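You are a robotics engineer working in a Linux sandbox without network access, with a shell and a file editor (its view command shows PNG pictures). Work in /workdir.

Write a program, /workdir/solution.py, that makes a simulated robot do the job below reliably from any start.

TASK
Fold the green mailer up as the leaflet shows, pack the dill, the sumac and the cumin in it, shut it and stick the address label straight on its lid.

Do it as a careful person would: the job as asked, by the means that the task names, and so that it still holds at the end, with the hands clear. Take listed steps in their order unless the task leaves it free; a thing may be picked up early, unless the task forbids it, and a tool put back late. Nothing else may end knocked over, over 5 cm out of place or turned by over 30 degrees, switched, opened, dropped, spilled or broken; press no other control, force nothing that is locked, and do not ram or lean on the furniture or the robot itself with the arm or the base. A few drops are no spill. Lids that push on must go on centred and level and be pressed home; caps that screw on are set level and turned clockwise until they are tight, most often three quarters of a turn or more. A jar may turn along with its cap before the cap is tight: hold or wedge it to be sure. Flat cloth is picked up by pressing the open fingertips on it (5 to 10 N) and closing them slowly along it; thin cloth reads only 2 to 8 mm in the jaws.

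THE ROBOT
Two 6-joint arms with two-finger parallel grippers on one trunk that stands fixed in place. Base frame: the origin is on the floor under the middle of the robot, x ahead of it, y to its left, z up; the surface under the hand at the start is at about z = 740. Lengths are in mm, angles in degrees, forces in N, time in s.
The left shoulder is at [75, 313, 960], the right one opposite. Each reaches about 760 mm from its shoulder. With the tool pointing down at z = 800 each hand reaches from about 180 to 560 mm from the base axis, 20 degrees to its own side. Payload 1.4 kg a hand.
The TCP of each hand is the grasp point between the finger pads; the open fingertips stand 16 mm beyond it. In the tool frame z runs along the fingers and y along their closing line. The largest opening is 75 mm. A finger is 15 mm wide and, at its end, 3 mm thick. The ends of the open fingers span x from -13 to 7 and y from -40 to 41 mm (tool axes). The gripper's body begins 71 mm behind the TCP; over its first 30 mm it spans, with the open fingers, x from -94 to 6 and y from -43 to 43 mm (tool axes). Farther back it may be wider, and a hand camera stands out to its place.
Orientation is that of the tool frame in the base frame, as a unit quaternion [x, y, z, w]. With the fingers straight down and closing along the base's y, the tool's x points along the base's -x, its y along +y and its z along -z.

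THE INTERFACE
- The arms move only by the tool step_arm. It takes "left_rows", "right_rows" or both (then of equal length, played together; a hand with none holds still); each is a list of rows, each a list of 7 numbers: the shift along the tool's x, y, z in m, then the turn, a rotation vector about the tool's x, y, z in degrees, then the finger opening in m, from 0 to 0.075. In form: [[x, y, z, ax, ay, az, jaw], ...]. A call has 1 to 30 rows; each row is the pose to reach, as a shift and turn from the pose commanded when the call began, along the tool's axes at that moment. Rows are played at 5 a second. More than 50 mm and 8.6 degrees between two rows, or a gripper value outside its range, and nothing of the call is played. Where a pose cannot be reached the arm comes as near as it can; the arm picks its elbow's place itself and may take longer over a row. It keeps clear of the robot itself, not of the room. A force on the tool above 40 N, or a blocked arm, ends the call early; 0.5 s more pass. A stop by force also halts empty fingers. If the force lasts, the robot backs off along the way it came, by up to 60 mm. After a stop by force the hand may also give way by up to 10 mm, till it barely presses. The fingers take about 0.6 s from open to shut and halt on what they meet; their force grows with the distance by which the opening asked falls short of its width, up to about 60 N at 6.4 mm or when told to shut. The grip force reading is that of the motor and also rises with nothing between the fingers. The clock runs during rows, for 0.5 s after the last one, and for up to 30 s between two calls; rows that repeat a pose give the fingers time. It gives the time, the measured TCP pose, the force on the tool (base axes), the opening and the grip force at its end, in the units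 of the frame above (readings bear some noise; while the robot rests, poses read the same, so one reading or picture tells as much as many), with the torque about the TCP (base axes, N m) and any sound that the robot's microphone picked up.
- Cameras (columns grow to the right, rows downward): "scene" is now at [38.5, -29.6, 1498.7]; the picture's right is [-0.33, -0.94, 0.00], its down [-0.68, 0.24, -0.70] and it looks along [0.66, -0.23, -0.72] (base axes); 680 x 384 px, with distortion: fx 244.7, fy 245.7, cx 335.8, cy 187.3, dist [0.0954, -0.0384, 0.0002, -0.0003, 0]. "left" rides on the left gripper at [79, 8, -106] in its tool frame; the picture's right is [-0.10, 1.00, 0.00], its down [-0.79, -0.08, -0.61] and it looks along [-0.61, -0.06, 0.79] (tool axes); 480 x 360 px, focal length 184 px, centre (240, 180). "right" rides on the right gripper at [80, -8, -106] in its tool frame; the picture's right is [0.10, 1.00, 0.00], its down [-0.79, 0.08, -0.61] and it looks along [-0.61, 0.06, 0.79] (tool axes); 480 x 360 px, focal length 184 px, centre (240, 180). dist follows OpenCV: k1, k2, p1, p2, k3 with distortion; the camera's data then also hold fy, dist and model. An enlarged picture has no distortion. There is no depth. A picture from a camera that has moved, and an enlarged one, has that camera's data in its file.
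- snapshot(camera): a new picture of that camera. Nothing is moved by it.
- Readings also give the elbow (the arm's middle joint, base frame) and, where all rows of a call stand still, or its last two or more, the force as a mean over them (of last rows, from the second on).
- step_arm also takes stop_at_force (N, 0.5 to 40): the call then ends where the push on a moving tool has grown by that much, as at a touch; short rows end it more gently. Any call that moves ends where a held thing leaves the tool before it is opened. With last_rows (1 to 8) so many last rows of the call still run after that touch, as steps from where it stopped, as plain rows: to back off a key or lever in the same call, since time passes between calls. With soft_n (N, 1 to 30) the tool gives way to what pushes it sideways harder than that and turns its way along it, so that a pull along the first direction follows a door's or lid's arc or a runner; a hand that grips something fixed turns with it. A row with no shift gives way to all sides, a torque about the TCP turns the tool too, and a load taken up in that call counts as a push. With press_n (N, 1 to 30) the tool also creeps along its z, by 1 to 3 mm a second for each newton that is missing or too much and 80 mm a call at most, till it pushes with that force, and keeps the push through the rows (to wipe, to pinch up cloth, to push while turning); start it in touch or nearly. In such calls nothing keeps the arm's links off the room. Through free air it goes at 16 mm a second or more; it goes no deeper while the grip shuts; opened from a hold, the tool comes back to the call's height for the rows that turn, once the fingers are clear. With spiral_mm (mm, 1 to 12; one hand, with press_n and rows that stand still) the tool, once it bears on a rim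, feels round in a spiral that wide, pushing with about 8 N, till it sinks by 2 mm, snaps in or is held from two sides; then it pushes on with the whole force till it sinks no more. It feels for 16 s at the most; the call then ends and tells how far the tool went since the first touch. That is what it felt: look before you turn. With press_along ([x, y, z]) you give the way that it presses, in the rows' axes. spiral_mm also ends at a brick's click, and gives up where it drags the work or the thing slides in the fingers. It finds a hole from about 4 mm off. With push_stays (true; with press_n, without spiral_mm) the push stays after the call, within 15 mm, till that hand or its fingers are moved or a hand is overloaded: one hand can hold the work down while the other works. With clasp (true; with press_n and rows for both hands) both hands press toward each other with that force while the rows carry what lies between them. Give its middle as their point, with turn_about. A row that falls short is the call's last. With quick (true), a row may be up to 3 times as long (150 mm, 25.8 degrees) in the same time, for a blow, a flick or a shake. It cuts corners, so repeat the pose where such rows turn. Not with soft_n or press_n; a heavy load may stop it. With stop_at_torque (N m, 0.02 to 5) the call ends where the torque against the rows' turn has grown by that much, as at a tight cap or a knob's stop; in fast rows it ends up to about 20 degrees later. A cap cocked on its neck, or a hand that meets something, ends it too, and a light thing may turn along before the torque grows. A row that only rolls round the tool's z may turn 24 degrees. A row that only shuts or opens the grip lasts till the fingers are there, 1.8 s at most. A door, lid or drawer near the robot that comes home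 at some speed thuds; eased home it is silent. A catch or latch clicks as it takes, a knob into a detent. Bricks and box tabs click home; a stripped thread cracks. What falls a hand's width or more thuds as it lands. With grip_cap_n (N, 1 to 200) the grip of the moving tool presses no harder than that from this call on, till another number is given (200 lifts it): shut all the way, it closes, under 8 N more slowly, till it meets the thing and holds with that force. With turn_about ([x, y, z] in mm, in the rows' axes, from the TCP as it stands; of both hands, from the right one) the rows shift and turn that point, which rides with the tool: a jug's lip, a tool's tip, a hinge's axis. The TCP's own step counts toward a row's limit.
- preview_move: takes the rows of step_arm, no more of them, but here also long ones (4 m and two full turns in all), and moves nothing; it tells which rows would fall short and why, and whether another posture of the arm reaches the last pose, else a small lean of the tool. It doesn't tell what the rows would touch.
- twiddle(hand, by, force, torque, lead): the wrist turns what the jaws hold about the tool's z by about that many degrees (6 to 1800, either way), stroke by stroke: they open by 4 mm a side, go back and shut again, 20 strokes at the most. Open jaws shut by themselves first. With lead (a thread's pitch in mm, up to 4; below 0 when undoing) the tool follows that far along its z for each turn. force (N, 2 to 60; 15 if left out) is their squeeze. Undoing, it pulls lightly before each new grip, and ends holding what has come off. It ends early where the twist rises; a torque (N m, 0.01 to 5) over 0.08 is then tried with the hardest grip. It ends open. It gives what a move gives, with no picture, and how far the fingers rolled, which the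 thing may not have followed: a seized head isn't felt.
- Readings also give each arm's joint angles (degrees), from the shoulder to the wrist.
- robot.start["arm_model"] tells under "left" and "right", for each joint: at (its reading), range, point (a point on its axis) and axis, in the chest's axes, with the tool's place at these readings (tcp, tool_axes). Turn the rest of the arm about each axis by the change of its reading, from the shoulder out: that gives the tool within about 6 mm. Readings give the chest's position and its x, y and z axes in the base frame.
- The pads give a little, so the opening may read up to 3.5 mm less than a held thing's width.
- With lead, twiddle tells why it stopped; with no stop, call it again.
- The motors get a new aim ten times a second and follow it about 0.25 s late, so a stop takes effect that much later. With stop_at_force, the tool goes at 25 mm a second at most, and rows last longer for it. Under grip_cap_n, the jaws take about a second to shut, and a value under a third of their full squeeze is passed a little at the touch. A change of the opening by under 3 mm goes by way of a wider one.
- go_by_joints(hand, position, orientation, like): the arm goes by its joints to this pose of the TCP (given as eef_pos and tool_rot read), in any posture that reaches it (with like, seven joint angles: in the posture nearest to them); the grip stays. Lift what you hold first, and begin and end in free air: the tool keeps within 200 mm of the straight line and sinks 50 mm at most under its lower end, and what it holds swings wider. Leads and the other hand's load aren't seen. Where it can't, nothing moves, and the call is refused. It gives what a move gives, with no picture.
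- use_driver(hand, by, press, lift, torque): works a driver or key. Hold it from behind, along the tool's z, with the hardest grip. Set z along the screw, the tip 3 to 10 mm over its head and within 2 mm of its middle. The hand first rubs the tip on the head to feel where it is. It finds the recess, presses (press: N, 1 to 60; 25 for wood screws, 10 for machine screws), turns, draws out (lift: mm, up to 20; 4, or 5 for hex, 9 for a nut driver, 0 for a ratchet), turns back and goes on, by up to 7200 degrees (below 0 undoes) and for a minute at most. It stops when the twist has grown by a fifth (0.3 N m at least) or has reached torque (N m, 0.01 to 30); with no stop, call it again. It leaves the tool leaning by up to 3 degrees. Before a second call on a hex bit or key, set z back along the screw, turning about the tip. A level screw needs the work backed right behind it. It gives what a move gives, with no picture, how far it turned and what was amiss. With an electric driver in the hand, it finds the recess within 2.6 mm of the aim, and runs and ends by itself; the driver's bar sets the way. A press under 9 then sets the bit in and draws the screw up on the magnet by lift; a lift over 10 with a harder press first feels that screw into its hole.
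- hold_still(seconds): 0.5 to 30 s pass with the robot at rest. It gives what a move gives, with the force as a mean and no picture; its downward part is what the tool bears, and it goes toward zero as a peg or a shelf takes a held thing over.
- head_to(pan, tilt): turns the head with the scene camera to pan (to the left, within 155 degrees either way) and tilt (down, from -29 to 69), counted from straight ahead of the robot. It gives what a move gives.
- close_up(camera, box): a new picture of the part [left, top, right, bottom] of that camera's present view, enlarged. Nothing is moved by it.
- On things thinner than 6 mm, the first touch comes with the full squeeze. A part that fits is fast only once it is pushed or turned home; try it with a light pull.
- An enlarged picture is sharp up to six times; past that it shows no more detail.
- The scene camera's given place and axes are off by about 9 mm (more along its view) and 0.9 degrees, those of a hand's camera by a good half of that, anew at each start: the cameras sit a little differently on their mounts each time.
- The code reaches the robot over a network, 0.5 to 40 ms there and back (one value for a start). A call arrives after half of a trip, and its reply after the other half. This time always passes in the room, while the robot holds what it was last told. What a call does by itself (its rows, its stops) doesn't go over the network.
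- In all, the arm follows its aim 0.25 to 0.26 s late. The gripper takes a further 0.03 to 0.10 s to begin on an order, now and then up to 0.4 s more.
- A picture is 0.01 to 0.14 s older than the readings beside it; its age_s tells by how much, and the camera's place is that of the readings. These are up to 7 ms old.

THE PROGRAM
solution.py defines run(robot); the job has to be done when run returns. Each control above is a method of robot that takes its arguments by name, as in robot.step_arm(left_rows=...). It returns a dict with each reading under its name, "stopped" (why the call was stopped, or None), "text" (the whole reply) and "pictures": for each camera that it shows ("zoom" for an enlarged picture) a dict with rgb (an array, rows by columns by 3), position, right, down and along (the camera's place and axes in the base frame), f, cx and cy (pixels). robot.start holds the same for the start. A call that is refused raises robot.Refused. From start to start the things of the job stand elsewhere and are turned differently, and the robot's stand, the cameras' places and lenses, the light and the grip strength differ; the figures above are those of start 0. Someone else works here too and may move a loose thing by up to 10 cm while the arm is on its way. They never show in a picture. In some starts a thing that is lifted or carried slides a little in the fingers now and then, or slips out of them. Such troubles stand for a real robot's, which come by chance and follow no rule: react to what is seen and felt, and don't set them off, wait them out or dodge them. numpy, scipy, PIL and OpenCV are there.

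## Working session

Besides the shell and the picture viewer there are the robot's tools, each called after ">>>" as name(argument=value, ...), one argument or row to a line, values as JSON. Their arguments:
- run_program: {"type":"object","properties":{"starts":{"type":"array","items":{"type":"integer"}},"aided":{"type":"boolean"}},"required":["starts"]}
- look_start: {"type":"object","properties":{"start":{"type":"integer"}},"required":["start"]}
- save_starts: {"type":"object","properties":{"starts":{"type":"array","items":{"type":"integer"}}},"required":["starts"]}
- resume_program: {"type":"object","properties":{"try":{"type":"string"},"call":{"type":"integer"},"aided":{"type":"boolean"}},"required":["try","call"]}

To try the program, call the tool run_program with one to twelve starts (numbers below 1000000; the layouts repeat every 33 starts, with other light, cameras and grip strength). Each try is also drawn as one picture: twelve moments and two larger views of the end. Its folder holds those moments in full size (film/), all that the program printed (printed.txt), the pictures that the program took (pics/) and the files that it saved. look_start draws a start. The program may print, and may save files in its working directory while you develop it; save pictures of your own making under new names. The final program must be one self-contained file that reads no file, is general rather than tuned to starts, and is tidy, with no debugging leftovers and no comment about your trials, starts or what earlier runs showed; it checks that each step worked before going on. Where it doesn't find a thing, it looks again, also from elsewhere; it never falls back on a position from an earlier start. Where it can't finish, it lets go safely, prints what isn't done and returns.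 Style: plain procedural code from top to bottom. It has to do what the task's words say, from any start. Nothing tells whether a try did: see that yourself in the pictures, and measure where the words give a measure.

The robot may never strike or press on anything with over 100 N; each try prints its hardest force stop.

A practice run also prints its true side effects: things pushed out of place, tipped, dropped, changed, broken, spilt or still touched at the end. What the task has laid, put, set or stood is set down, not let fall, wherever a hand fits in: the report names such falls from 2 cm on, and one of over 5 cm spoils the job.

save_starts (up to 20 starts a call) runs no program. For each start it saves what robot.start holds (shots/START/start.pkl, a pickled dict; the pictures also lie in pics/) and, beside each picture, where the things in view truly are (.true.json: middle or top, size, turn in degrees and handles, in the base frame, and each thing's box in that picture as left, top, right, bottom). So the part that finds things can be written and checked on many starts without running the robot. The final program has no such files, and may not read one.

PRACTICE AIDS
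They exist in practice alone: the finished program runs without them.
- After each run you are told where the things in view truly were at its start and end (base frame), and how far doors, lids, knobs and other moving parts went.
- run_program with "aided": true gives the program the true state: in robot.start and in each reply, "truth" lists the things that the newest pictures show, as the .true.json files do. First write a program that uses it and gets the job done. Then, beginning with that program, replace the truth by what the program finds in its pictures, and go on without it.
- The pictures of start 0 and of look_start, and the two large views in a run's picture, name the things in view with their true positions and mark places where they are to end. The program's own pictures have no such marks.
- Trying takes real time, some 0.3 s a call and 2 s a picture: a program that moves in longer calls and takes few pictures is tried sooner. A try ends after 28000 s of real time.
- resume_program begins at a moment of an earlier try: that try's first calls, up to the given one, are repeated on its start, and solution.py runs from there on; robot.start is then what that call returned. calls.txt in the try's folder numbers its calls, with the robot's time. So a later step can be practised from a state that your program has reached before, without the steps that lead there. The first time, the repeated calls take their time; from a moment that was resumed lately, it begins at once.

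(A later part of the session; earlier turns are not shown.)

```bash
cd /workdir; cat src/p1_arm.py
```

```text
"""Folds the green mailer, packs the three tins, shuts it and labels it.

Lengths are in mm, angles in degrees, forces in N. The box frame has its origin under the middle of
the mailer's base, X along the front wall to the robot's right, Y toward the lid and Z up.
"""
import re
from contextlib import suppress

import cv2
import numpy as np
from scipy.optimize import least_squares
from scipy.spatial.transform import Rotation

LEFT, RIGHT = HANDS = ("left", "right")
SIDE = {LEFT: -1, RIGHT: 1}
TABLE = 740.0
UP = np.array([0.0, 0.0, 1.0])
JOINTS = [0, 1, 3, 4, 5, 6]
TIP = 16.0
PLATFORM = np.array([160.0, 880.0])  # front and top of what the arms stand on
GIVE = np.array([0.16, 0.16, 0.16, 4.7, 4.7, 4.7])  # degrees a joint yields for each N m
STICK = np.array([0.1, 0.25, 0.14, 1.3, 0.6, 0.5])  # degrees a moving joint trails by friction
USUAL = np.r_[np.zeros(18), 0.4, 0, 0]  # an arm's calibration before it is measured
S = {}  # what is known of the robot and the things


class Trouble(Exception):
    """A step of the job did not work."""


# ---------------------------------------------------------------- geometry

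def other(hand):
    return LEFT if hand == RIGHT else RIGHT


def sin(a):
    return np.sin(np.radians(a))


def cos(a):
    return np.cos(np.radians(a))


def unit(v):
    return np.asarray(v, float) / np.linalg.norm(v)


def wrap(a):
    return (a + 180) % 360 - 180


def cross(a, b):
    return np.array([a[1] * b[2] - a[2] * b[1], a[2] * b[0] - a[0] * b[2], a[0] * b[1] - a[1] * b[0]])


def turn(x, y, z):
    """The rotation matrix of a rotation vector."""
    return cv2.Rodrigues(np.radians([x, y, z]))[0]


def turn_of(R):
    return np.degrees(Rotation.from_matrix(R).as_rotvec())


def frame(place):
    """Origin and axes of a thing that lies on the table at (x, y, yaw)."""
    return np.array([place[0], place[1], TABLE]), turn(0, 0, place[2])


def to_world(P, place=None):
    o, R = frame(S["box"] if place is None else place)
    return o + np.asarray(P, float) @ R.T


def to_box(P, place=None):
    o, R = frame(S["box"] if place is None else place)
    return (np.asarray(P, float) - o) @ R


# ---------------------------------------------------------------- the arms

def ask(tool, **arguments):
    """Calls the robot, and counts the clicks that it hears."""
    reply = getattr(S["robot"], tool)(**arguments)
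    S["clicks"] += reply.get("text", "").count("click")
    return reply


def arm_model(start, hand):
    m = start["arm_model"][hand]
    C, o = np.array(start["chest axes"], float).T, np.array(start["chest position"], float)
    axes = Rotation.from_matrix(C @ np.array(m["tool_axes"]).T).as_matrix()
    return dict(at=np.array(m["at"])[JOINTS], range=np.array(m["range"])[JOINTS],
                point=np.array(m["point"])[JOINTS] @ C.T + o,
                axis=np.array([unit(a) for a in np.array(m["axis"])[JOINTS]]) @ C.T,
                tcp=C @ np.array(m["tcp"]) + o, axes=axes)


def chain(hand, q):
    """TCP, tool axes, joint points and joint axes as the motors tell them."""
    m = S["model"][hand]
    R, t, points, axes = np.eye(3), np.zeros(3), [], []
    for p, a, angle in zip(m["point"], m["axis"], q - m["at"]):
        points.append(R @ p + t)
        axes.append(R @ a)
        Q = turn(*(a * angle))
        t, R = t + R @ (p - Q @ p), R @ Q
    return R @ m["tcp"] + t, R @ m["axes"], np.array(points), np.array(axes)


def true_chain(hand, q, cal=None):
    """The same, corrected for joint offsets, sag and the place of the arm's foot."""
    cal = S["cal"][hand] if cal is None else cal
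    p, R, points, axes = chain(hand, q)
    masses = np.array([(points[2] + points[3]) / 2, (points[3] + points[4]) / 2, points[5], p + R @ [-38, 0, -95]])
    weights = np.array([0.98, 0.47, 0.4, 0.7]) * 9.81e-3
    q = q + cal[:6]
    for k, usual in enumerate((4.8, 0.3, 0.0)):
        lever = weights[k:] @ (masses[k:] - points[k + 2])
        q[k + 2] += cal[18 + k] * (lever[0] * axes[k + 2][1] - lever[1] * axes[k + 2][0] - usual)
    p, R, points, axes = chain(hand, q)
    G, foot = turn(*cal[9:12]), points[0]
    return foot + G @ (p - foot) + cal[6:9], G @ R, (points - foot) @ G.T + foot + cal[6:9], axes @ G.T


def solve(hand, tip, R, q):
    """Joint angles that bring the point between the fingertips to tip, and what is left of the error."""
    low, high = S["model"][hand]["range"].T + [[2], [-2]]
    low[2] = 15
    for _ in range(50):
        p, Q, points, axes = true_chain(hand, q)
        p = p + TIP * Q[:, 2]
        error = np.r_[tip - p, 150 * np.radians(turn_of(R @ Q.T))]
        if np.linalg.norm(error) < 0.1:
            break
        J = np.vstack([np.cross(axes, p - points).T, 150 * axes.T])
        d = np.degrees(np.linalg.solve(J.T @ J + 25 * np.eye(6), J.T @ error))
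        q = np.clip(q + d * min(1, 15 / (np.abs(d).max() + 1e-9)), low, high)
    return q, np.linalg.norm(error)


def reach(hand, aim):
    """Joint angles for an aim, or None if the arm can't get there clear of the robot's own platform."""
    d = aim[0] - S["model"][hand]["point"][0]
    for roll in (0, -80, 80):
        q, miss = solve(hand, aim[0], aim[1], np.array([np.degrees(np.arctan2(d[1], d[0])), 40, 90, 45, 90, roll]))
        p, R, points, axes = true_chain(hand, q)
        motor = points[4] + 80 * axes[4] * np.sign((points[5] - points[4]) @ axes[4])
        parts = np.vstack([points[3:], motor, p + R @ [88, 0, -118]])
        if miss < 1 and (np.linalg.norm(np.maximum(parts[:, ::2] - PLATFORM, 0), axis=1) > [62, 62, 62, 42, 36]).all():
            return q
    return None


def joints(hand):
    return np.array(S["reply"][hand + "_joint angles"], float)[JOINTS]


def reading(hand):
    reply = S["reply"]
    return np.array(reply[hand + "_eef_pos"], float), Rotation.from_quat(reply[hand + "_tool_rot"]).as_matrix()


def where(hand):
    """The point between the fingertips and the tool axes, as they truly are."""
    q = joints(hand)
    p, R = true_chain(hand, q)[:2]
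    return p + TIP * R[:, 2] + reading(hand)[0] - chain(hand, q)[0], R


def opening(hand):
    return S["reply"][hand + "_opening"]


def force(hand):
    return np.array(S["reply"][hand + "_wrist_force"], float)


def take_over(hand, jaw):
    """Goes on from the measured pose, as the robot does after a stop."""
    S["sent"][hand] = reading(hand)
    S["aim"][hand] = (*where(hand), jaw, np.zeros(3))
    S["q"][hand] = joints(hand)
    S["lead"][hand] = np.zeros(6)
    S["bias"][hand] = np.zeros(3)


def grip_axes(camera, lean_x=0, lean_y=0):
    """Tool axes in the box frame: the camera's side lies at that azimuth, the hand's top leans toward X and Y."""
    x = np.array([cos(camera), sin(camera), 0])
    return turn(-lean_y, lean_x, 0) @ np.column_stack([x, cross(-UP, x), -UP])


def pose(P, Q, jaw, push=(0, 0, 0), place=None):
    """An aim for a hand, given in the box frame: fingertips at P, axes Q, and the force it is to exert."""
    o, R = frame(S["box"] if place is None else place)
    return o + R @ np.asarray(P, float), R @ Q, jaw, R @ np.asarray(push, float)


def changed(hand, shift=(0, 0, 0), jaw=None, push=None):
    """The hand's present aim, shifted along the box axes or with another opening or push."""
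    tip, R, old_jaw, old_push = S["aim"][hand]
    B = frame(S["box"])[1]
    return (tip + B @ np.asarray(shift, float), R, old_jaw if jaw is None else jaw,
            old_push if push is None else B @ np.asarray(push, float))


def raised(aim, height):
    return (aim[0] + height * UP, *aim[1:])


def between(a, b, t):
    R = a[1] @ turn(*(turn_of(a[1].T @ b[1]) * t))
    return a[0] + (b[0] - a[0]) * t, R, a[2] + (b[2] - a[2]) * t, a[3] + (b[3] - a[3]) * t


def rows_needed(a, b, step):
    angle = np.linalg.norm(turn_of(a[1].T @ b[1]))
    return int(np.ceil(max(0.5, np.linalg.norm(b[0] - a[0]) / step, angle / 6, np.linalg.norm(b[3] - a[3]) / 5)))


def command(hand, aim, slack=12):
    """The pose to send so that the soft, sticky arm comes to this aim."""
    tip, R, _, push = aim
    q, miss = solve(hand, tip + S["bias"][hand], R, S["q"][hand])
    note_miss(hand, tip, q, miss)
    if miss > slack:
        raise Trouble(f"a pose is out of the {hand} arm's reach")
    _, _, points, axes = true_chain(hand, q)
    S["lead"][hand] = np.clip(S["lead"][hand] + np.clip(2 * (q - S["q"][hand]), -1.2, 1.2), -STICK, STICK)
    S["q"][hand] = q
    return chain(hand, q + S["lead"][hand] + GIVE * (np.cross(axes, tip - points) @ push) / 1000)[:2]


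def send(plan, hands, options):
    """Sends the first rows of a plan in one call. Gives the rows that are left."""
    first, sent = plan[0], S["sent"]
    n = 1 + int(max(max(np.linalg.norm(first[hand][0] - sent[hand][0]) / 49,
                        np.linalg.norm(turn_of(sent[hand][1].T @ first[hand][1])) / 8.5) for hand in hands))
    plan = [{hand: between((*sent[hand], first[hand][2], 0), first[hand], (i + 1) / n) for hand in hands}
            for i in range(n)] + plan[1:]
    call = {}
    for hand in hands:
        p0, R0 = sent[hand]
        call[hand + "_rows"] = [[*(R0.T @ (p - p0) / 1000), *turn_of(R0.T @ R), float(np.clip(jaw, 0, 75)) / 1000]
                                for p, R, jaw, _ in (row[hand] for row in plan[:30])]
    reply = S["reply"] = ask("step_arm", **call, **options)
    sent.update({hand: plan[:30][-1][hand][:2] for hand in hands})
    note_reply(reply)
    short = max(map(float, re.findall(r"short by ([\d.]+) mm", reply["text"])), default=0)
    if reply["stopped"] or short:
        S["adrift"].update(hands)
    if not reply["stopped"] and short < 13:
        return plan[30:]
    slipped = re.search(r"row (\d+).*held thing left", reply["stopped"] or "")
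    for hand in hands:
        sent[hand] = reading(hand)
    if slipped and not S["carrying"]:
        return plan[int(slipped[1]):] or plan[-1:]
    for hand in hands:
        take_over(hand, plan[:30][-1][hand][2])
    raise Trouble(reply["stopped"] or "an arm fell short of its aim")


def move(step=35, slack=12, **options):
    """Takes the hands through lists of aims (left=, right=) together. No aim may be out of reach by more than slack."""
    paths = {hand: options.pop(hand) for hand in HANDS if hand in options}
    now, plan = {hand: S["aim"][hand] for hand in paths}, []
    last = {hand: (*S["sent"][hand], now[hand][2], 0) for hand in paths}
    for k in range(max(len(path) for path in paths.values())):
        goal = {hand: path[min(k, len(path) - 1)] for hand, path in paths.items()}
        n = max(rows_needed(now[hand], goal[hand], step) for hand in paths)
        for i in range(n):
            aims = {hand: between(now[hand], goal[hand], (i + 1) / n) for hand in paths}
            row = {hand: (*command(hand, aim, slack), aim[2], 0) for hand, aim in aims.items()}
            parts = 1 + int(max(max(np.linalg.norm(row[hand][0] - last[hand][0]) / 49,
                                    np.linalg.norm(turn_of(last[hand][1].T @ row[hand][1])) / 8.5) for hand in paths))
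            plan += [{hand: between(last[hand], row[hand], (j + 1) / parts) for hand in paths} for j in range(parts)]
            last = row
        now = goal
    for hand in paths:
        jaw = S["aim"][hand][2]
        for row in plan[:-1]:
            jaw = row[hand][2] if abs(row[hand][2] - jaw) > 3.1 else jaw
            row[hand] = (*row[hand][:2], jaw, 0)
    while plan:
        plan = send(plan, list(paths), options)
    S["aim"].update(now)


def trim(hand, within=1.2):
    """Corrects what a hand in free air is still off its aim."""
    for _ in range(3):
        error = S["aim"][hand][0] - where(hand)[0]
        if np.abs(error).max() < within:
            break
        S["bias"][hand] = np.clip(S["bias"][hand] + 0.8 * error, -12, 12)
        move(**{hand: [S["aim"][hand]]})


def settle(hand):
    """Sends the arm by its joints to its aim, so that the commanded pose is known exactly, as it isn't after a stop."""
    p, R = command(hand, S["aim"][hand], 150)
    S["reply"] = ask("go_by_joints", hand=hand, position=p.tolist(), orientation=Rotation.from_matrix(R).as_quat().tolist(),
                     like=list(S["reply"][hand + "_joint angles"]))
    S["sent"][hand] = p, R
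    S["adrift"].discard(hand)


def travel(slack=40, **paths):
    """A move through free air."""
    for hand in paths:
        S["bias"][hand] = np.zeros(3)
        if hand in S["adrift"] and S["aim"][hand][0][2] > TABLE + 80:
            with suppress(S["robot"].Refused):
                settle(hand)
    move(step=45, slack=slack, **paths)


def swing(hand, aim):
    """A wide move through free air, along a straight line in the joints' angles that doesn't dip."""
    start, goal, path = S["q"][hand], reach(hand, aim), []
    if goal is None:
        raise Trouble(f"a pose is out of the {hand} arm's reach")
    for t in np.linspace(0, 1, 9)[1:-1]:
        p, R = true_chain(hand, start + (goal - start) * t)[:2]
        tip, straight = p + TIP * R[:, 2], between(S["aim"][hand], aim, t)
        path.append((np.r_[tip[:2], max(tip[2], straight[0][2])], R, *straight[2:]))
    travel(slack=150, **{hand: path + [aim]})


def wait(seconds):
    S["reply"] = ask("hold_still", seconds=seconds)
```

```bash
cd /workdir; cat src/p5_fold.py
```

```text
# ---------------------------------------------------------------- folding

LID = 55.5  # the height of the shut mailer
STOP = 136  # the creases of the walls go no farther


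def fingertip(P, Q, push=(0, 0, 0), place=None, jaw=0):
    """An aim that puts the lowest corner of the fingertips, were they shut, at the height of P."""
    corners = np.array([(x, y, 0) for x in (-7, 5) for y in (-3, 3)]) @ Q.T
    return pose(np.asarray(P, float) - corners[:, 2].min() * UP, Q, jaw, push, place)


def drag(goal):
    """Slides the mailer over the table with both hands' fingertips pressed on its side flaps."""
    held, none, down = S["box"], np.zeros(3), -10 * UP
    behind = np.clip(max(edge_at(held[1]) - held[0], edge_at(goal[1]) - goal[0]) + 38, 0, 30)

    def aim(hand, place, gap=0, push=none):
        P = to_world([SIDE[hand] * 122, behind, 0], place)
        Q = own_axes(hand, 0, 12, -np.clip((P[0] - 390) / 8, 0, 22))
        return fingertip([0, 0, CARD + gap], Q, SQUARE.T @ push, [P[0], P[1], -90])

    approach(**{hand: [aim(hand, held, gap) for gap in (107, 12)] for hand in HANDS})
    move(step=6, **{hand: [aim(hand, held), aim(hand, held, 0, down)] for hand in HANDS})
    for _ in range(4):
        error, path = goal - S["box"], {}
        if (np.abs(error) < [3, 10, 2]).all():
            break
        for hand in HANDS:
            way = aim(hand, held + error)[0] - aim(hand, held)[0]
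            pull = 2.5 * way / max(np.linalg.norm(way), 12)
            path[hand] = [aim(hand, held + error * t, 0, down + pull) for t in (0, 0.33, 0.67, 1, 1)]
        move(step=10, **path)
        held, S["box"] = held + error, goal
        locate()
        log("dragged", S["box"] - goal)
    feet = {hand: np.r_[where(hand)[0][:2], S["aim"][hand][0][2]] for hand in HANDS}
    move(step=25, **{hand: [(feet[hand] + z * UP, S["aim"][hand][1], 0, push) for z, push in ((0, down), (4, none), (60, none))]
                     for hand in HANDS})
    locate()
    rq("off", *HANDS)
    if (np.abs(goal - S["box"]) > [12, 25, 6]).any():
        raise Trouble("the mailer did not slide to its place")


def edge_at(y):
    return S["edge"][0] + S["edge"][1] * y


def lane(x, left, right):
    """The y for the mailer's middle at x that leaves it so much room to the board and, if it can, to the feeder."""
    board = to_world(rectangle(260, 120, 30)[0], S["board"])
    feeder = to_world(rectangle(120, 122, 30)[0] + [0, 47, 0], S["feeder"])
    most = (board[:, 1] - np.interp(np.abs(board[:, 0] - x - 10), [60, 75, 230, 240], [left, 140, 140, 0])).min()
    least = (feeder[:, 1] + np.interp(np.abs(feeder[:, 0] - x - 15), [85, right / 2, 260], [right, 150, 140])).max()
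    return min(max(most, min(most + 30, least - 40)), max(least, 15), 130)


def berth(x, left, right):
    """A square place for the mailer, at x or as much farther as the table's edge asks."""
    x = max(x, edge_at(S["box"][1]) + 63)
    return np.array([x, lane(x, left, right), -90])


def square_blank():
    """Lays the blank square to the robot, with its front wall over the table's edge."""
    x = max(min(edge_at(0) + 68, 345), edge_at(0) + 30)
    y = lane(x, 215, 222)
    goal = np.array([x + edge_at(y) - edge_at(0), y, -90 - np.degrees(S["edge"][1])])
    log("edge", S["edge"], "goal", goal)
    drag(goal)


def lever_aim(angle, loaded, x=-52):
    """The left hand's slanted finger under the tuck flap, with the back wall at that angle."""
    fold = {"back": angle, "lid": loaded * np.interp(angle, [0, 25, 100], [0, 11, 6])}
    P = on(fold, "tuck", [x, 200, -5 - 18 * max(0, cos(angle + 14))])
    for lean in range(0, 31, 3):
        aim = pose(P, grip_axes(-90, -55, -lean), 0, 1.5 * loaded * panel(fold, "tuck")[1][:, 2])
        q = reach(LEFT, aim)
        if q is not None and q[2] > 42 and q[3] < 83:
            break
    return aim


def lever_lid(start, peak, seconds=4):
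    """Bends the back wall to peak by the tuck flap, lets it spring back and draws the finger out."""
    move(step=18, left=[lever_aim(angle, 1) for angle in np.linspace(start, peak, 9)])
    wait(seconds)
    rq("peak", *HANDS); peek()
    low = 0.66 * (peak - 18) - 10
    move(step=25, left=[lever_aim(angle, 0) for angle in np.linspace(peak, low, 6)] + [lever_aim(low, 0, -150)])


def flap_pin(z, push=0):
    """Both right fingertips over the right side flap, well behind the table's edge."""
    y = np.clip(edge_at(S["box"][1]) - S["box"][0] + 52, -5, 28)
    return pose([176, y, CARD + z], grip_axes(-90, 0, np.interp(S["box"][0], [270, 290], [3, 0])), 20, -push * UP)


def pin_base(hand, spot, Q, push):
    """Comes down on a spot of the base, lays the mailer flat if it is tipped back, and holds it so."""
    tilt = S["fold"]["base"]
    path = [fingertip(on({"base": angle}, "base", spot) + gap * UP, Q) for angle, gap in ((tilt, 55), (tilt, 18), (tilt / 2, 0), (0, 0))]
    move(**{hand: path[:2]})
    move(step=5, **{hand: path[2:] + [fingertip(spot, Q, -push * UP)]})
    S["fold"]["base"] = 0


def tip_up():
    """Lays the blank at the table's edge, tips it over that edge and gets a finger under the tuck flap."""
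    square_blank()
    edge = edge_at(S["box"][1]) - S["box"][0]
    spot, press = np.array([25, max(edge - 22, -91), CARD]), grip_axes(0, 5, 18 if S["box"][0] < 330 else 0)
    beside = lever_aim(16, 0, -150)
    approach(right=[fingertip(spot + z * UP, press) for z in (60, 10)], left=[raised(beside, 70), beside])
    trim(RIGHT)
    move(step=2.5, right=[fingertip(spot, press), fingertip(spot + [0, 1, -0.38 * (edge - spot[1])], press)])
    rq("tipped", RIGHT)
    move(step=25, left=[lever_aim(16, 0)])
    move(step=5, right=[fingertip(spot + 14 * UP, press)])


def raise_lid():
    """Lifts the back wall by the tuck flap, while the right hand holds the base down."""
    back, flat = S["fold"]["back"], S["fold"]["back"] < 24
    if flat:
        tip_up()
    spot = np.array([80, max(edge_at(S["box"][1]) - S["box"][0] + 40, -22), CARD])
    pin = grip_axes(0, np.interp(spot[1], [-22, 15], [41, 34]), -np.interp(S["box"][0], [275, 340], [3, 12]) - 0.35 * (spot[1] + 22))
    if not flat:
        travel(right=[fingertip(spot + 110 * UP, pin)])
    pin_base(RIGHT, spot, pin, 21)
    locate({"back": 10} if flat else {})
    if not flat:
        beside = lever_aim(back - 10, 0, -150)
        travel(left=[raised(beside, 60), beside])
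        move(step=25, left=[lever_aim(back - 10, 0)])
    rq("pinned", *HANDS)
    lever_lid(max(20, back - 5), 96 if back < 35 else 104)
    move(step=20, right=[fingertip(spot + d, pin) for d in ([0, 0, 0], [20, -10, 60], [110, -20, 110])])
    locate({"back": 51, "base": 0})
    rq("raised", *HANDS)
    need("back", 44)


def move_back():
    drag(berth(min(372, edge_at(0) + 140), 215, 222))


def set_straight():
    """Slides the mailer back to its place if it has been pushed far off it."""
    place = berth(372, 215, 222)
    if (np.abs(place - S["box"]) > [35, 35, 12]).any():
        drag(place)


def need_card(hand):
    if not 1.2 < opening(hand) < 11:
        raise Trouble(f"the {hand} hand missed the card")


def wall_grip(x, tilt, angle, jaw, lean, push=(0, 0, 0), out=0):
    """A hand on the front wall, which stands at angle to the table while the base is tipped back by tilt."""
    crease = np.array([x, 46.5 - 93 * cos(tilt), CARD / 2 + 93 * sin(tilt)])
    Q = turn(90 - angle, 0, 0) @ grip_axes(0 if lean > 0 else 180, lean)
    return pose(crease + 24 * np.array([0, -cos(angle), sin(angle)]) - out * Q[:, 2], Q, jaw, push)


def raise_front():
    """Presses the lid down, which lifts the front wall off the table, takes that wall and folds it up."""
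    if S["fold"]["front"] > 35:
        return
    tilt, press = S["fold"]["back"], own_axes(LEFT, -20, 20, -15)
    lid = [fingertip(on({"back": angle}, "lid", [-25, 128, CARD + gap]), press)
           for angle, gap in ((tilt, 60), (tilt, 14), *((a, 1) for a in np.linspace(tilt, 0, 5)))]
    approach(left=lid[:2], right=[pose([120, -70, 190], grip_axes(0, 10, -20), 70)])
    move(step=10, left=lid[2:] + [fingertip([-25, 128, CARD], press, -5 * UP)])
    rq("pressed", LEFT); peek()
    start = max(tilt, 56)
    grip = wall_grip(40, tilt, tilt, 70, 5)[0], wall_grip(40, tilt, start, 70, 5)[1], 70, np.zeros(3)
    travel(right=[(grip[0] - 55 * grip[1][:, 2], *grip[1:])])
    move(step=15, right=[grip])
    move(right=[changed(RIGHT, jaw=jaw) for jaw in (50, 30, 15, 0, 0)])
    rq("gripped", *HANDS); peek()
    need_card(RIGHT)
    move(step=25, left=[fingertip([-25, 128, CARD], press), fingertip([-60, 120, 60], press), fingertip([-190, 60, 110], press)])
    move(step=10, right=[wall_grip(40, tilt * (1 - t), start + (80 - start) * t, 0, 5, -5 * t * UP) for t in np.linspace(0.1, 1, 6)])
    rq("down", RIGHT)
    S["fold"].update(base=0, front=80)
    slide(RIGHT, berth(372, 215, 222), 5)
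    move(right=[wall_grip(40, 0, angle, 0, 5, -9 * UP) for angle in (85, 95, 105, 110)])
    wait(3)
    rq("over", RIGHT); peek()
    move(right=[wall_grip(40, 0, angle, 0, 5, -4 * UP) for angle in (100, 85, 75)])
    move(right=[wall_grip(40, 0, 75, jaw, 5) for jaw in (30, 60)] + [wall_grip(40, 0, 75, 60, 5, out=45)])
    locate({"front": 60, "base": 0})
    rq("let", RIGHT)
    need("front", 35)


def touching(P, normal, Q, push=0):
    """An aim that brings the shut fingertips against a panel at its point P and pushes along the normal."""
    corners = np.array([(x, y, 0) for x in (-7, 5) for y in (-3, 3)]) @ Q.T
    return pose(P - (corners @ normal).max() * normal, Q, 0, push * normal)


def crease_front():
    """The left hand pins the base while the right lays the front wall far over it."""
    set_straight()
    spot, pin, Q = np.array([-35, 16, CARD]), own_axes(LEFT, -90, 30, -8), own_axes(RIGHT, 0, 30, -8)

    def aim(angle, push, gap=0):
        fold = {"front": angle}
        return touching(on(fold, "front", [30, -87, -gap]), panel(fold, "front")[1][:, 2], Q, push)

    travel(left=[fingertip(spot + 100 * UP, pin)], right=[raised(aim(70, 0, 22), 90)])
    pin_base(LEFT, spot, pin, 19)
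    locate()
    start, peak = min(S["fold"]["front"] - 3, 57), STOP + 6
    travel(right=[raised(aim(start, 0, 22), 60), aim(start, 0, 22)])
    rq("pinned", *HANDS)
    move(step=10, right=[aim(a, np.interp(a, [start, 110], [0, 5.5])) for a in np.linspace(start, peak, 10)])
    wait(4)
    rq("creased", *HANDS); peek()
    move(step=15, right=[aim(a, 0) for a in np.linspace(peak, 80, 5)] + [aim(80, 0, 10)])
    move(step=25, left=[fingertip(spot + d, pin) for d in ([0, 0, 0], [0, 0, 65], [-150, -20, 110])],
         right=[changed(RIGHT, d) for d in ([0, 0, 0], [20, 0, 70], [120, 20, 90])])
    locate({"front": 78, "base": 0})
    rq("let", *HANDS)
    need("front", 70)


def crease_back():
    """The right hand holds the right flap down while the left lays the lid far over the base."""
    set_straight()
    start = S["fold"]["back"] - 10
    beside = lever_aim(start, 0, -150)
    approach(right=[flap_pin(107), flap_pin(14)], left=[raised(beside, 30), beside])
    move(step=6, right=[flap_pin(0), flap_pin(0, 21)])
    move(step=25, left=[lever_aim(start, 0)])
    rq("held", *HANDS)
    lever_lid(start + 5, STOP + 5, 8)
    move(step=35, right=[flap_pin(0), flap_pin(60), pose([185, -50, 110], grip_axes(-90), 20)],
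         left=[pose([-190, y, z], own_axes(LEFT, camera, lean, -12), 0) for y, z, camera, lean in ((95, 145, -90, 42), (35, 135, -80, 35), (-50, 110, -60, 20))])
    locate({"back": 79})
    rq("let", *HANDS)
    need("back", 71)


def front_grip(hand, angle, jaw, x=60, z=26, push=0):
    """A hand astride the front wall, which stands at angle."""
    return pose([SIDE[hand] * x, -46.5 - z * cos(angle), z], own_axes(hand, 0, 28, angle - 90), jaw, -push * UP)


def hold_front(hand, angle, x=60, z=26):
    """Takes the front wall and presses the mailer on the table with it."""
    approach(**{hand: [front_grip(hand, angle, 45, x + 25, 100), front_grip(hand, angle, 45, x + 12, 62)]})
    move(step=15, **{hand: [front_grip(hand, angle, 45, x, z)]})
    trim(hand)
    move(**{hand: [front_grip(hand, angle, jaw, x, z) for jaw in (25, 10, 0, 0)] + [front_grip(hand, angle, 0, x, z, 10)]})
    need_card(hand)
    locate()
    rq("hold", hand)


def let_go(hand):
    move(**{hand: [changed(hand, push=(0, 0, 0))] + [changed(hand, jaw=jaw, push=(0, 0, 0)) for jaw in (20, 40, 40)]})
    move(step=25, **{hand: [changed(hand, [SIDE[hand] * x, 0, z]) for x, z in ((15, 50), (80, 80))]})


# How the pushing hand is held (camera, lean outward, lean to the lid) as an ear turns from -10 to 150 degrees.
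EAR_TOOL = {"back": [(-90, 38, 8), (-90, 42, -5), (-85, 42, -24), (-40, 37, -27), (-5, 33, -24), (0, 28, -24)],
            "front": [(10, 22, -18), (10, 28, -15), (0, 32, -14), (0, 36, -8), (0, 38, 0), (0, 38, 0)]}


def ear_aim(hand, wall, angle, push=0, gap=0):
    name = f"{hand} {wall} ear"
    fold = {wall: S["fold"][wall], name: angle}
    tool = [np.interp(angle, np.linspace(-10, 150, 6), column) for column in np.transpose(EAR_TOOL[wall])]
    out, y = (118, 62) if wall == "back" else (np.interp(angle, [10, 50, 100, 140], [118, 126, 126, 120]), -60)
    P = on(fold, name, [SIDE[hand] * out, y, -gap])
    return touching(P, panel(fold, name)[1][:, 2], own_axes(hand, *tool), push)


def fold_ear(hand, wall):
    name = f"{hand} {wall} ear"
    start, peak = S["fold"][name], 158 if wall == "back" else 150
    if start > 75:
        return
    behind = ear_aim(hand, wall, start, gap=20)
    out = to_world([SIDE[hand] * 12, 0, 0]) - to_world([0, 0, 0])
    travel(**{hand: [(behind[0] + out - back * behind[1][:, 2], *behind[1:]) for back in (90, 25)] + [behind]})
    trim(hand)
    rq("behind", hand)
    move(step=10, **{hand: [ear_aim(hand, wall, a, 1.5 if wall == "back" else 2.3) for a in np.linspace(start, 86, 6)]})
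    rq("half", hand); peek()
    move(step=10, **{hand: [ear_aim(hand, wall, a, 1.5) for a in np.linspace(86, peak, 6)[1:]]})
    wait(3)
    rq("peak", *HANDS); peek()
    move(step=20, **{hand: [ear_aim(hand, wall, a) for a in np.linspace(peak, 70, 4)]})
    move(step=30, **{hand: [changed(hand, [SIDE[hand] * x, 0, z]) for x, z in ((30, 10), (70, 80))]})
    locate({name: 87})
    rq("let", hand)
    need(name, 75)


def carried(hand, place, lift=0, push=0):
    """The aim of the hand that holds the mailer, with the mailer at another place."""
    tip, R = S["aim"][hand][:2]
    return pose(to_box(tip) + lift * UP, frame(S["box"])[1].T @ R, 0, -push * UP, place)


def slide(hand, place, push, lift=0):
    """Takes the mailer to a place with the hand that holds it, if it isn't near it yet."""
    if (np.abs(place - S["box"]) > [20, 10, 4]).any():
        ways = (S["box"], 0, 0), (S["box"], lift, 0), (place, lift, 0), (place, 0, 0), (place, 0, push)
        move(step=12, **{hand: [carried(hand, *way) for way in ways]})
        S["box"] = place
        locate()


def left_ears():
    hold_front(RIGHT, 80)
    slide(RIGHT, berth(375, 215, 222), 10)
    for wall in ("back", "front"):
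        fold_ear(LEFT, wall)
    let_go(RIGHT)
    locate()


def right_ears():
    """Folds the right ears in. The left hand goes on holding the front wall."""
    hold_front(LEFT, 80)
    slide(LEFT, berth(380, 212, 280), 10, 25)
    for wall in ("back", "front"):
        fold_ear(RIGHT, wall)


def end_grip(hand, jaw, y, z, lean=33, push=0):
    """A hand astride the mailer's end."""
    return pose([SIDE[hand] * 89.5, y, z], own_axes(hand, -90, 0, -lean), jaw, -push * UP)


def hold_ears():
    """Takes both ears of the right end in one pinch and draws them down, which stands both walls upright."""
    hand = RIGHT
    move(left=[front_grip(LEFT, 89, 0, push=10)])
    travel(right=[end_grip(hand, 40, -25, 100), end_grip(hand, 40, 8, 55)])
    locate({"front": 88})
    move(step=15, right=[end_grip(hand, 40, 23, 28)])
    trim(hand)
    move(right=[end_grip(hand, jaw, 23, 28) for jaw in (20, 8, 0, 0, 0)], grip_cap_n=5)
    rq("one", hand)
    move(step=4, right=[end_grip(hand, 0, 19, 16)])
    wait(2)
    rq("drawn", hand)
    for _ in range(3):
        move(step=6, right=[changed(hand, jaw=34, push=(0, 0, 0)), end_grip(hand, 34, 10, 18, 30), end_grip(hand, 34, 5, 13, 30)])
        trim(hand)
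        rq("astride", hand)
        move(right=[end_grip(hand, jaw, 5, 13, 30) for jaw in (15, 5, 0, 0, 0)])
        rq("both", hand)
        push = np.clip(S["reply"]["right_grip_force"] - 3, 0, 16)
        with suppress(Trouble):
            move(step=3, stop_at_force=27, right=[end_grip(hand, 0, 3, 6, push=push / 2), end_grip(hand, 0, 3, 5, push=push)])
        rq("drawn", hand); see("back")
        locate({"back": 87})
        if S["fold"]["back"] > 83.5:
            break
    move(right=[end_grip(hand, jaw, 3, 6, push=4) for jaw in (0, 0)], grip_cap_n=200)
    need_card(hand)
    let_go(LEFT)
    locate({"back": 89})
    rq("held", hand); see("back", "front")
    need("back", 76)


def side_aim(hand, P, lean, jaw, push=(0, 0)):
    """The hand at a side wall with the tip of its upper finger at P, which is given as (outward, up)."""
    Q = own_axes(hand, -90, lean, -np.interp(lean, [25, 37, 50], [32, 26, 11]))
    across = Q[:, 1] * np.sign(Q[0, 1]) * SIDE[hand]
    y = np.interp(lean, [25, 45], [-5, -12])
    return pose([SIDE[hand] * P[0], y, P[1]] + across * jaw / 2, Q, jaw, [SIDE[hand] * push[0], 0, push[1]])


def flap_aim(hand, angle, load):
    """The upper finger under the straight side flap, which stands at angle."""
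    radius = np.interp(angle, [12, 40], [96, 76])
    P = np.array([93, 1.4]) + radius * np.array([cos(angle), sin(angle)]) + 4 * np.array([sin(angle), -cos(angle)])
    P[1] = max(P[1], 6)
    return side_aim(hand, P, 50, np.interp(angle, [20, 75], [0, 56]), load * np.array([-sin(angle), cos(angle)]))


def roll_aim(hand, roll, load):
    """The upper finger on the inner wall, rolled over by that angle, and the lower one beside the outer wall."""
    knots = [0, 30, 60, 90, 120, 150]
    out, lean, jaw = (np.interp(roll, knots, v) for v in ([189, 189, 189, 190, 195, 202], [50, 50, 46, 37, 21, 6], [56, 62, 67, 61, 52, 37]))
    fold = {"right outer": 90, "right top": min(roll, 90), "right inner": max(roll - 90, 0)}
    P = on(fold, "right inner", [out, 0, -np.interp(roll, [0, 40], [2, 0])])[::2]
    return side_aim(hand, P, lean, jaw, load * np.array([-max(cos(roll), 0), -sin(roll)]))


def side_angles(hand, outer, top, inner):
    return {f"{hand} outer": outer, f"{hand} top": top, f"{hand} inner": inner}


def raise_side(hand, place):
    """The other hand lifts the mailer and takes it to place, while this one gets under the side flap and raises it."""
    holder, height = other(hand), 70
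    tip, R = carried(holder, place)[:2]
    move(step=20, **{holder: [carried(holder, S["box"]), carried(holder, S["box"], 20), carried(holder, place, height + 3)]})
    S["box"] = place
    tilt = turn(*to_world([0, -3 * SIDE[holder], 0]) - to_world([0, 0, 0]))
    travel(**{hand: [raised(side_aim(hand, P, lean, 0), height) for P, lean in (((215, 60), 40), ((228, 15), 50), ((228, -14), 50))]})
    rq("lifted", *HANDS)
    move(step=15, **{hand: [raised(flap_aim(hand, 0, 0), height - 20)]})
    move(step=10, **{holder: [(tip + height * UP, tilt @ R, 0, np.zeros(3))], hand: [raised(flap_aim(hand, 12, 1.5), height)]})
    rq("under", *HANDS); peek((SIDE[hand] * 100, 0, 60), 130)
    steps = list(zip(np.linspace(20, 90, 8), height * np.array([1, 1, 0.8, 0.6, 0.4, 0.2, 0.05, 0])))
    move(step=12, **{hand: [raised(flap_aim(hand, a, 1.5), z) for a, z in steps],
                     holder: [(tip + z * UP, tilt @ R, 0, -4 * UP * (z == 0)) for a, z in steps]})
    need_card(holder)
    locate(side_angles(hand, 88, 5, 5))
    rq("up", *HANDS); see("back", "front")
    need(f"{hand} outer", 65)


def pinch_side(hand, jaw, clicks):
    """Pinches the side's walls together at their foot, where the tab can't wedge, and draws the tab down into its slot."""
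    move(step=4, **{hand: [side_aim(hand, (62, 11), 5, 36)]})
    trim(hand, 2)
    rq("low", hand); peek((SIDE[hand] * 80, 0, 40), 90)
    move(step=1.5, **{hand: [side_aim(hand, (84.5, 10), 0, jaw)] * 3})
    rq("pinched", hand); peek((SIDE[hand] * 80, 0, 40), 90)
    if opening(hand) < 14:
        felt = to_box(where(hand)[0])[0] - SIDE[hand] * 89.3
        S["box"] = np.r_[to_world([np.clip(felt, -6, 6), 0, 0])[:2], S["box"][2]]
    for z, push in ((6, 4), (5, 12)):
        if S["clicks"] == clicks and opening(hand) < 14:
            move(step=2, **{hand: [side_aim(hand, (84.5, z), 0, jaw, (0, -push))]})
            rq("press", hand); peek((SIDE[hand] * 80, 0, 40), 90)
    move(**{hand: [changed(hand, jaw=jaw, push=(0, 0, 0)) for jaw in (14, 20, 30)]})
    rq("open", hand); peek((SIDE[hand] * 80, 0, 40), 90)


def press_side(hand):
    """Presses on the side's top, which drives the tab home."""
    move(step=12, **{hand: [side_aim(hand, (74, z), 0, 30) for z in (14, 72)]})
    move(**{hand: [side_aim(hand, (88.5, 70), 0, 0)] * 3})
    trim(hand)
    move(step=3, **{hand: [side_aim(hand, (88.5, 59), 0, 0), side_aim(hand, (88.5, 58), 0, 0, (0, -15))]})
    wait(1)
    rq("top", hand); peek((SIDE[hand] * 80, 0, 40), 90)
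    move(step=10, **{hand: [side_aim(hand, (88.5, 59), 0, 0), side_aim(hand, (88.5, 72), 0, 0)]})


def roll_side(hand, place):
    """Raises a side flap, rolls it in over the ears and locks it."""
    holder, clicks, start = other(hand), S["clicks"], 60 if hand in S["rolled"] else 0
    level = carried(holder, place, 0, 4)
    if start:
        slide(holder, place, 4)
        level = S["aim"][holder]
    else:
        raise_side(hand, place)
    S["rolled"].add(hand)
    for jaw in (9.3, 8.6, 10):
        if start:
            travel(**{hand: [side_aim(hand, P, lean, 67) for P, lean in (((110, 125), 25), ((135, 100), 46))]})
        move(step=6, **{hand: [roll_aim(hand, start, 1.5)] + [roll_aim(hand, r, np.interp(r, [100, 150], [3.2, 0])) for r in range(start, 151, 10)]})
        move(**{holder: [level]})
        S["fold"].update(side_angles(hand, 89.5, 81, 98))
        rq("rolled", *HANDS); peek((SIDE[hand] * 80, 0, 40), 90)
        pinch_side(hand, jaw, clicks)
        if S["clicks"] == clicks:
            press_side(hand)
        if S["clicks"] > clicks:
            break
        start = 60
    leave_end(hand)
    if S["clicks"] == clicks:
        S["fold"].update(side_angles(hand, 52, 56, 58))
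        locate(side_angles(hand, 89.5, 81, 98))
        need(f"{hand} inner", 80)
        print(f"The {hand} side stays rolled in, but no click was heard.")
    S["fold"].update(side_angles(hand, 89.5, 81, 98), **{f"{hand} {wall} ear": 89.4 for wall in ("front", "back")})
    S["locked"].add(hand)


def left_side():
    if LEFT in S["locked"]:
        return
    if is_parked(LEFT):
        right_ears()
    hold_ears()
    roll_side(LEFT, S["box"])


def leave_end(hand):
    """Opens the fingers and lifts them off the mailer's end."""
    move(**{hand: [changed(hand, jaw=max(jaw, opening(hand)), push=(0, 0, 0)) for jaw in (10, 20, 30, 30)]})
    move(step=25, **{hand: [end_grip(hand, 30, -25, 70), pose([SIDE[hand] * 130, -25, 100], own_axes(hand, -90, 0, -33), 30)]})


def right_side():
    """The left hand takes over the mailer by its finished end, and the right hand rolls the other side in."""
    if RIGHT in S["locked"]:
        return
    locate()
    travel(left=[end_grip(LEFT, 30, -28, 85), end_grip(LEFT, 30, -26, 68)])
    trim(LEFT)
    move(step=8, left=[end_grip(LEFT, 30, -4, 14)])
    trim(LEFT)
    move(left=[end_grip(LEFT, jaw, -4, 14) for jaw in (20, 10, 0, 0)])
    if not is_parked(RIGHT):
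        leave_end(RIGHT)
    locate()
    rq("changed", *HANDS); see("back", "front")
    roll_side(RIGHT, berth(395, 140, 305))
    travel(right=[parked(RIGHT)])
    slide(LEFT, berth(400, 140, 150), 0)
    leave_end(LEFT)
    travel(left=[parked(LEFT)])
    locate()
    see("back", "front", "left inner", "right inner"); log(true_angles())
```

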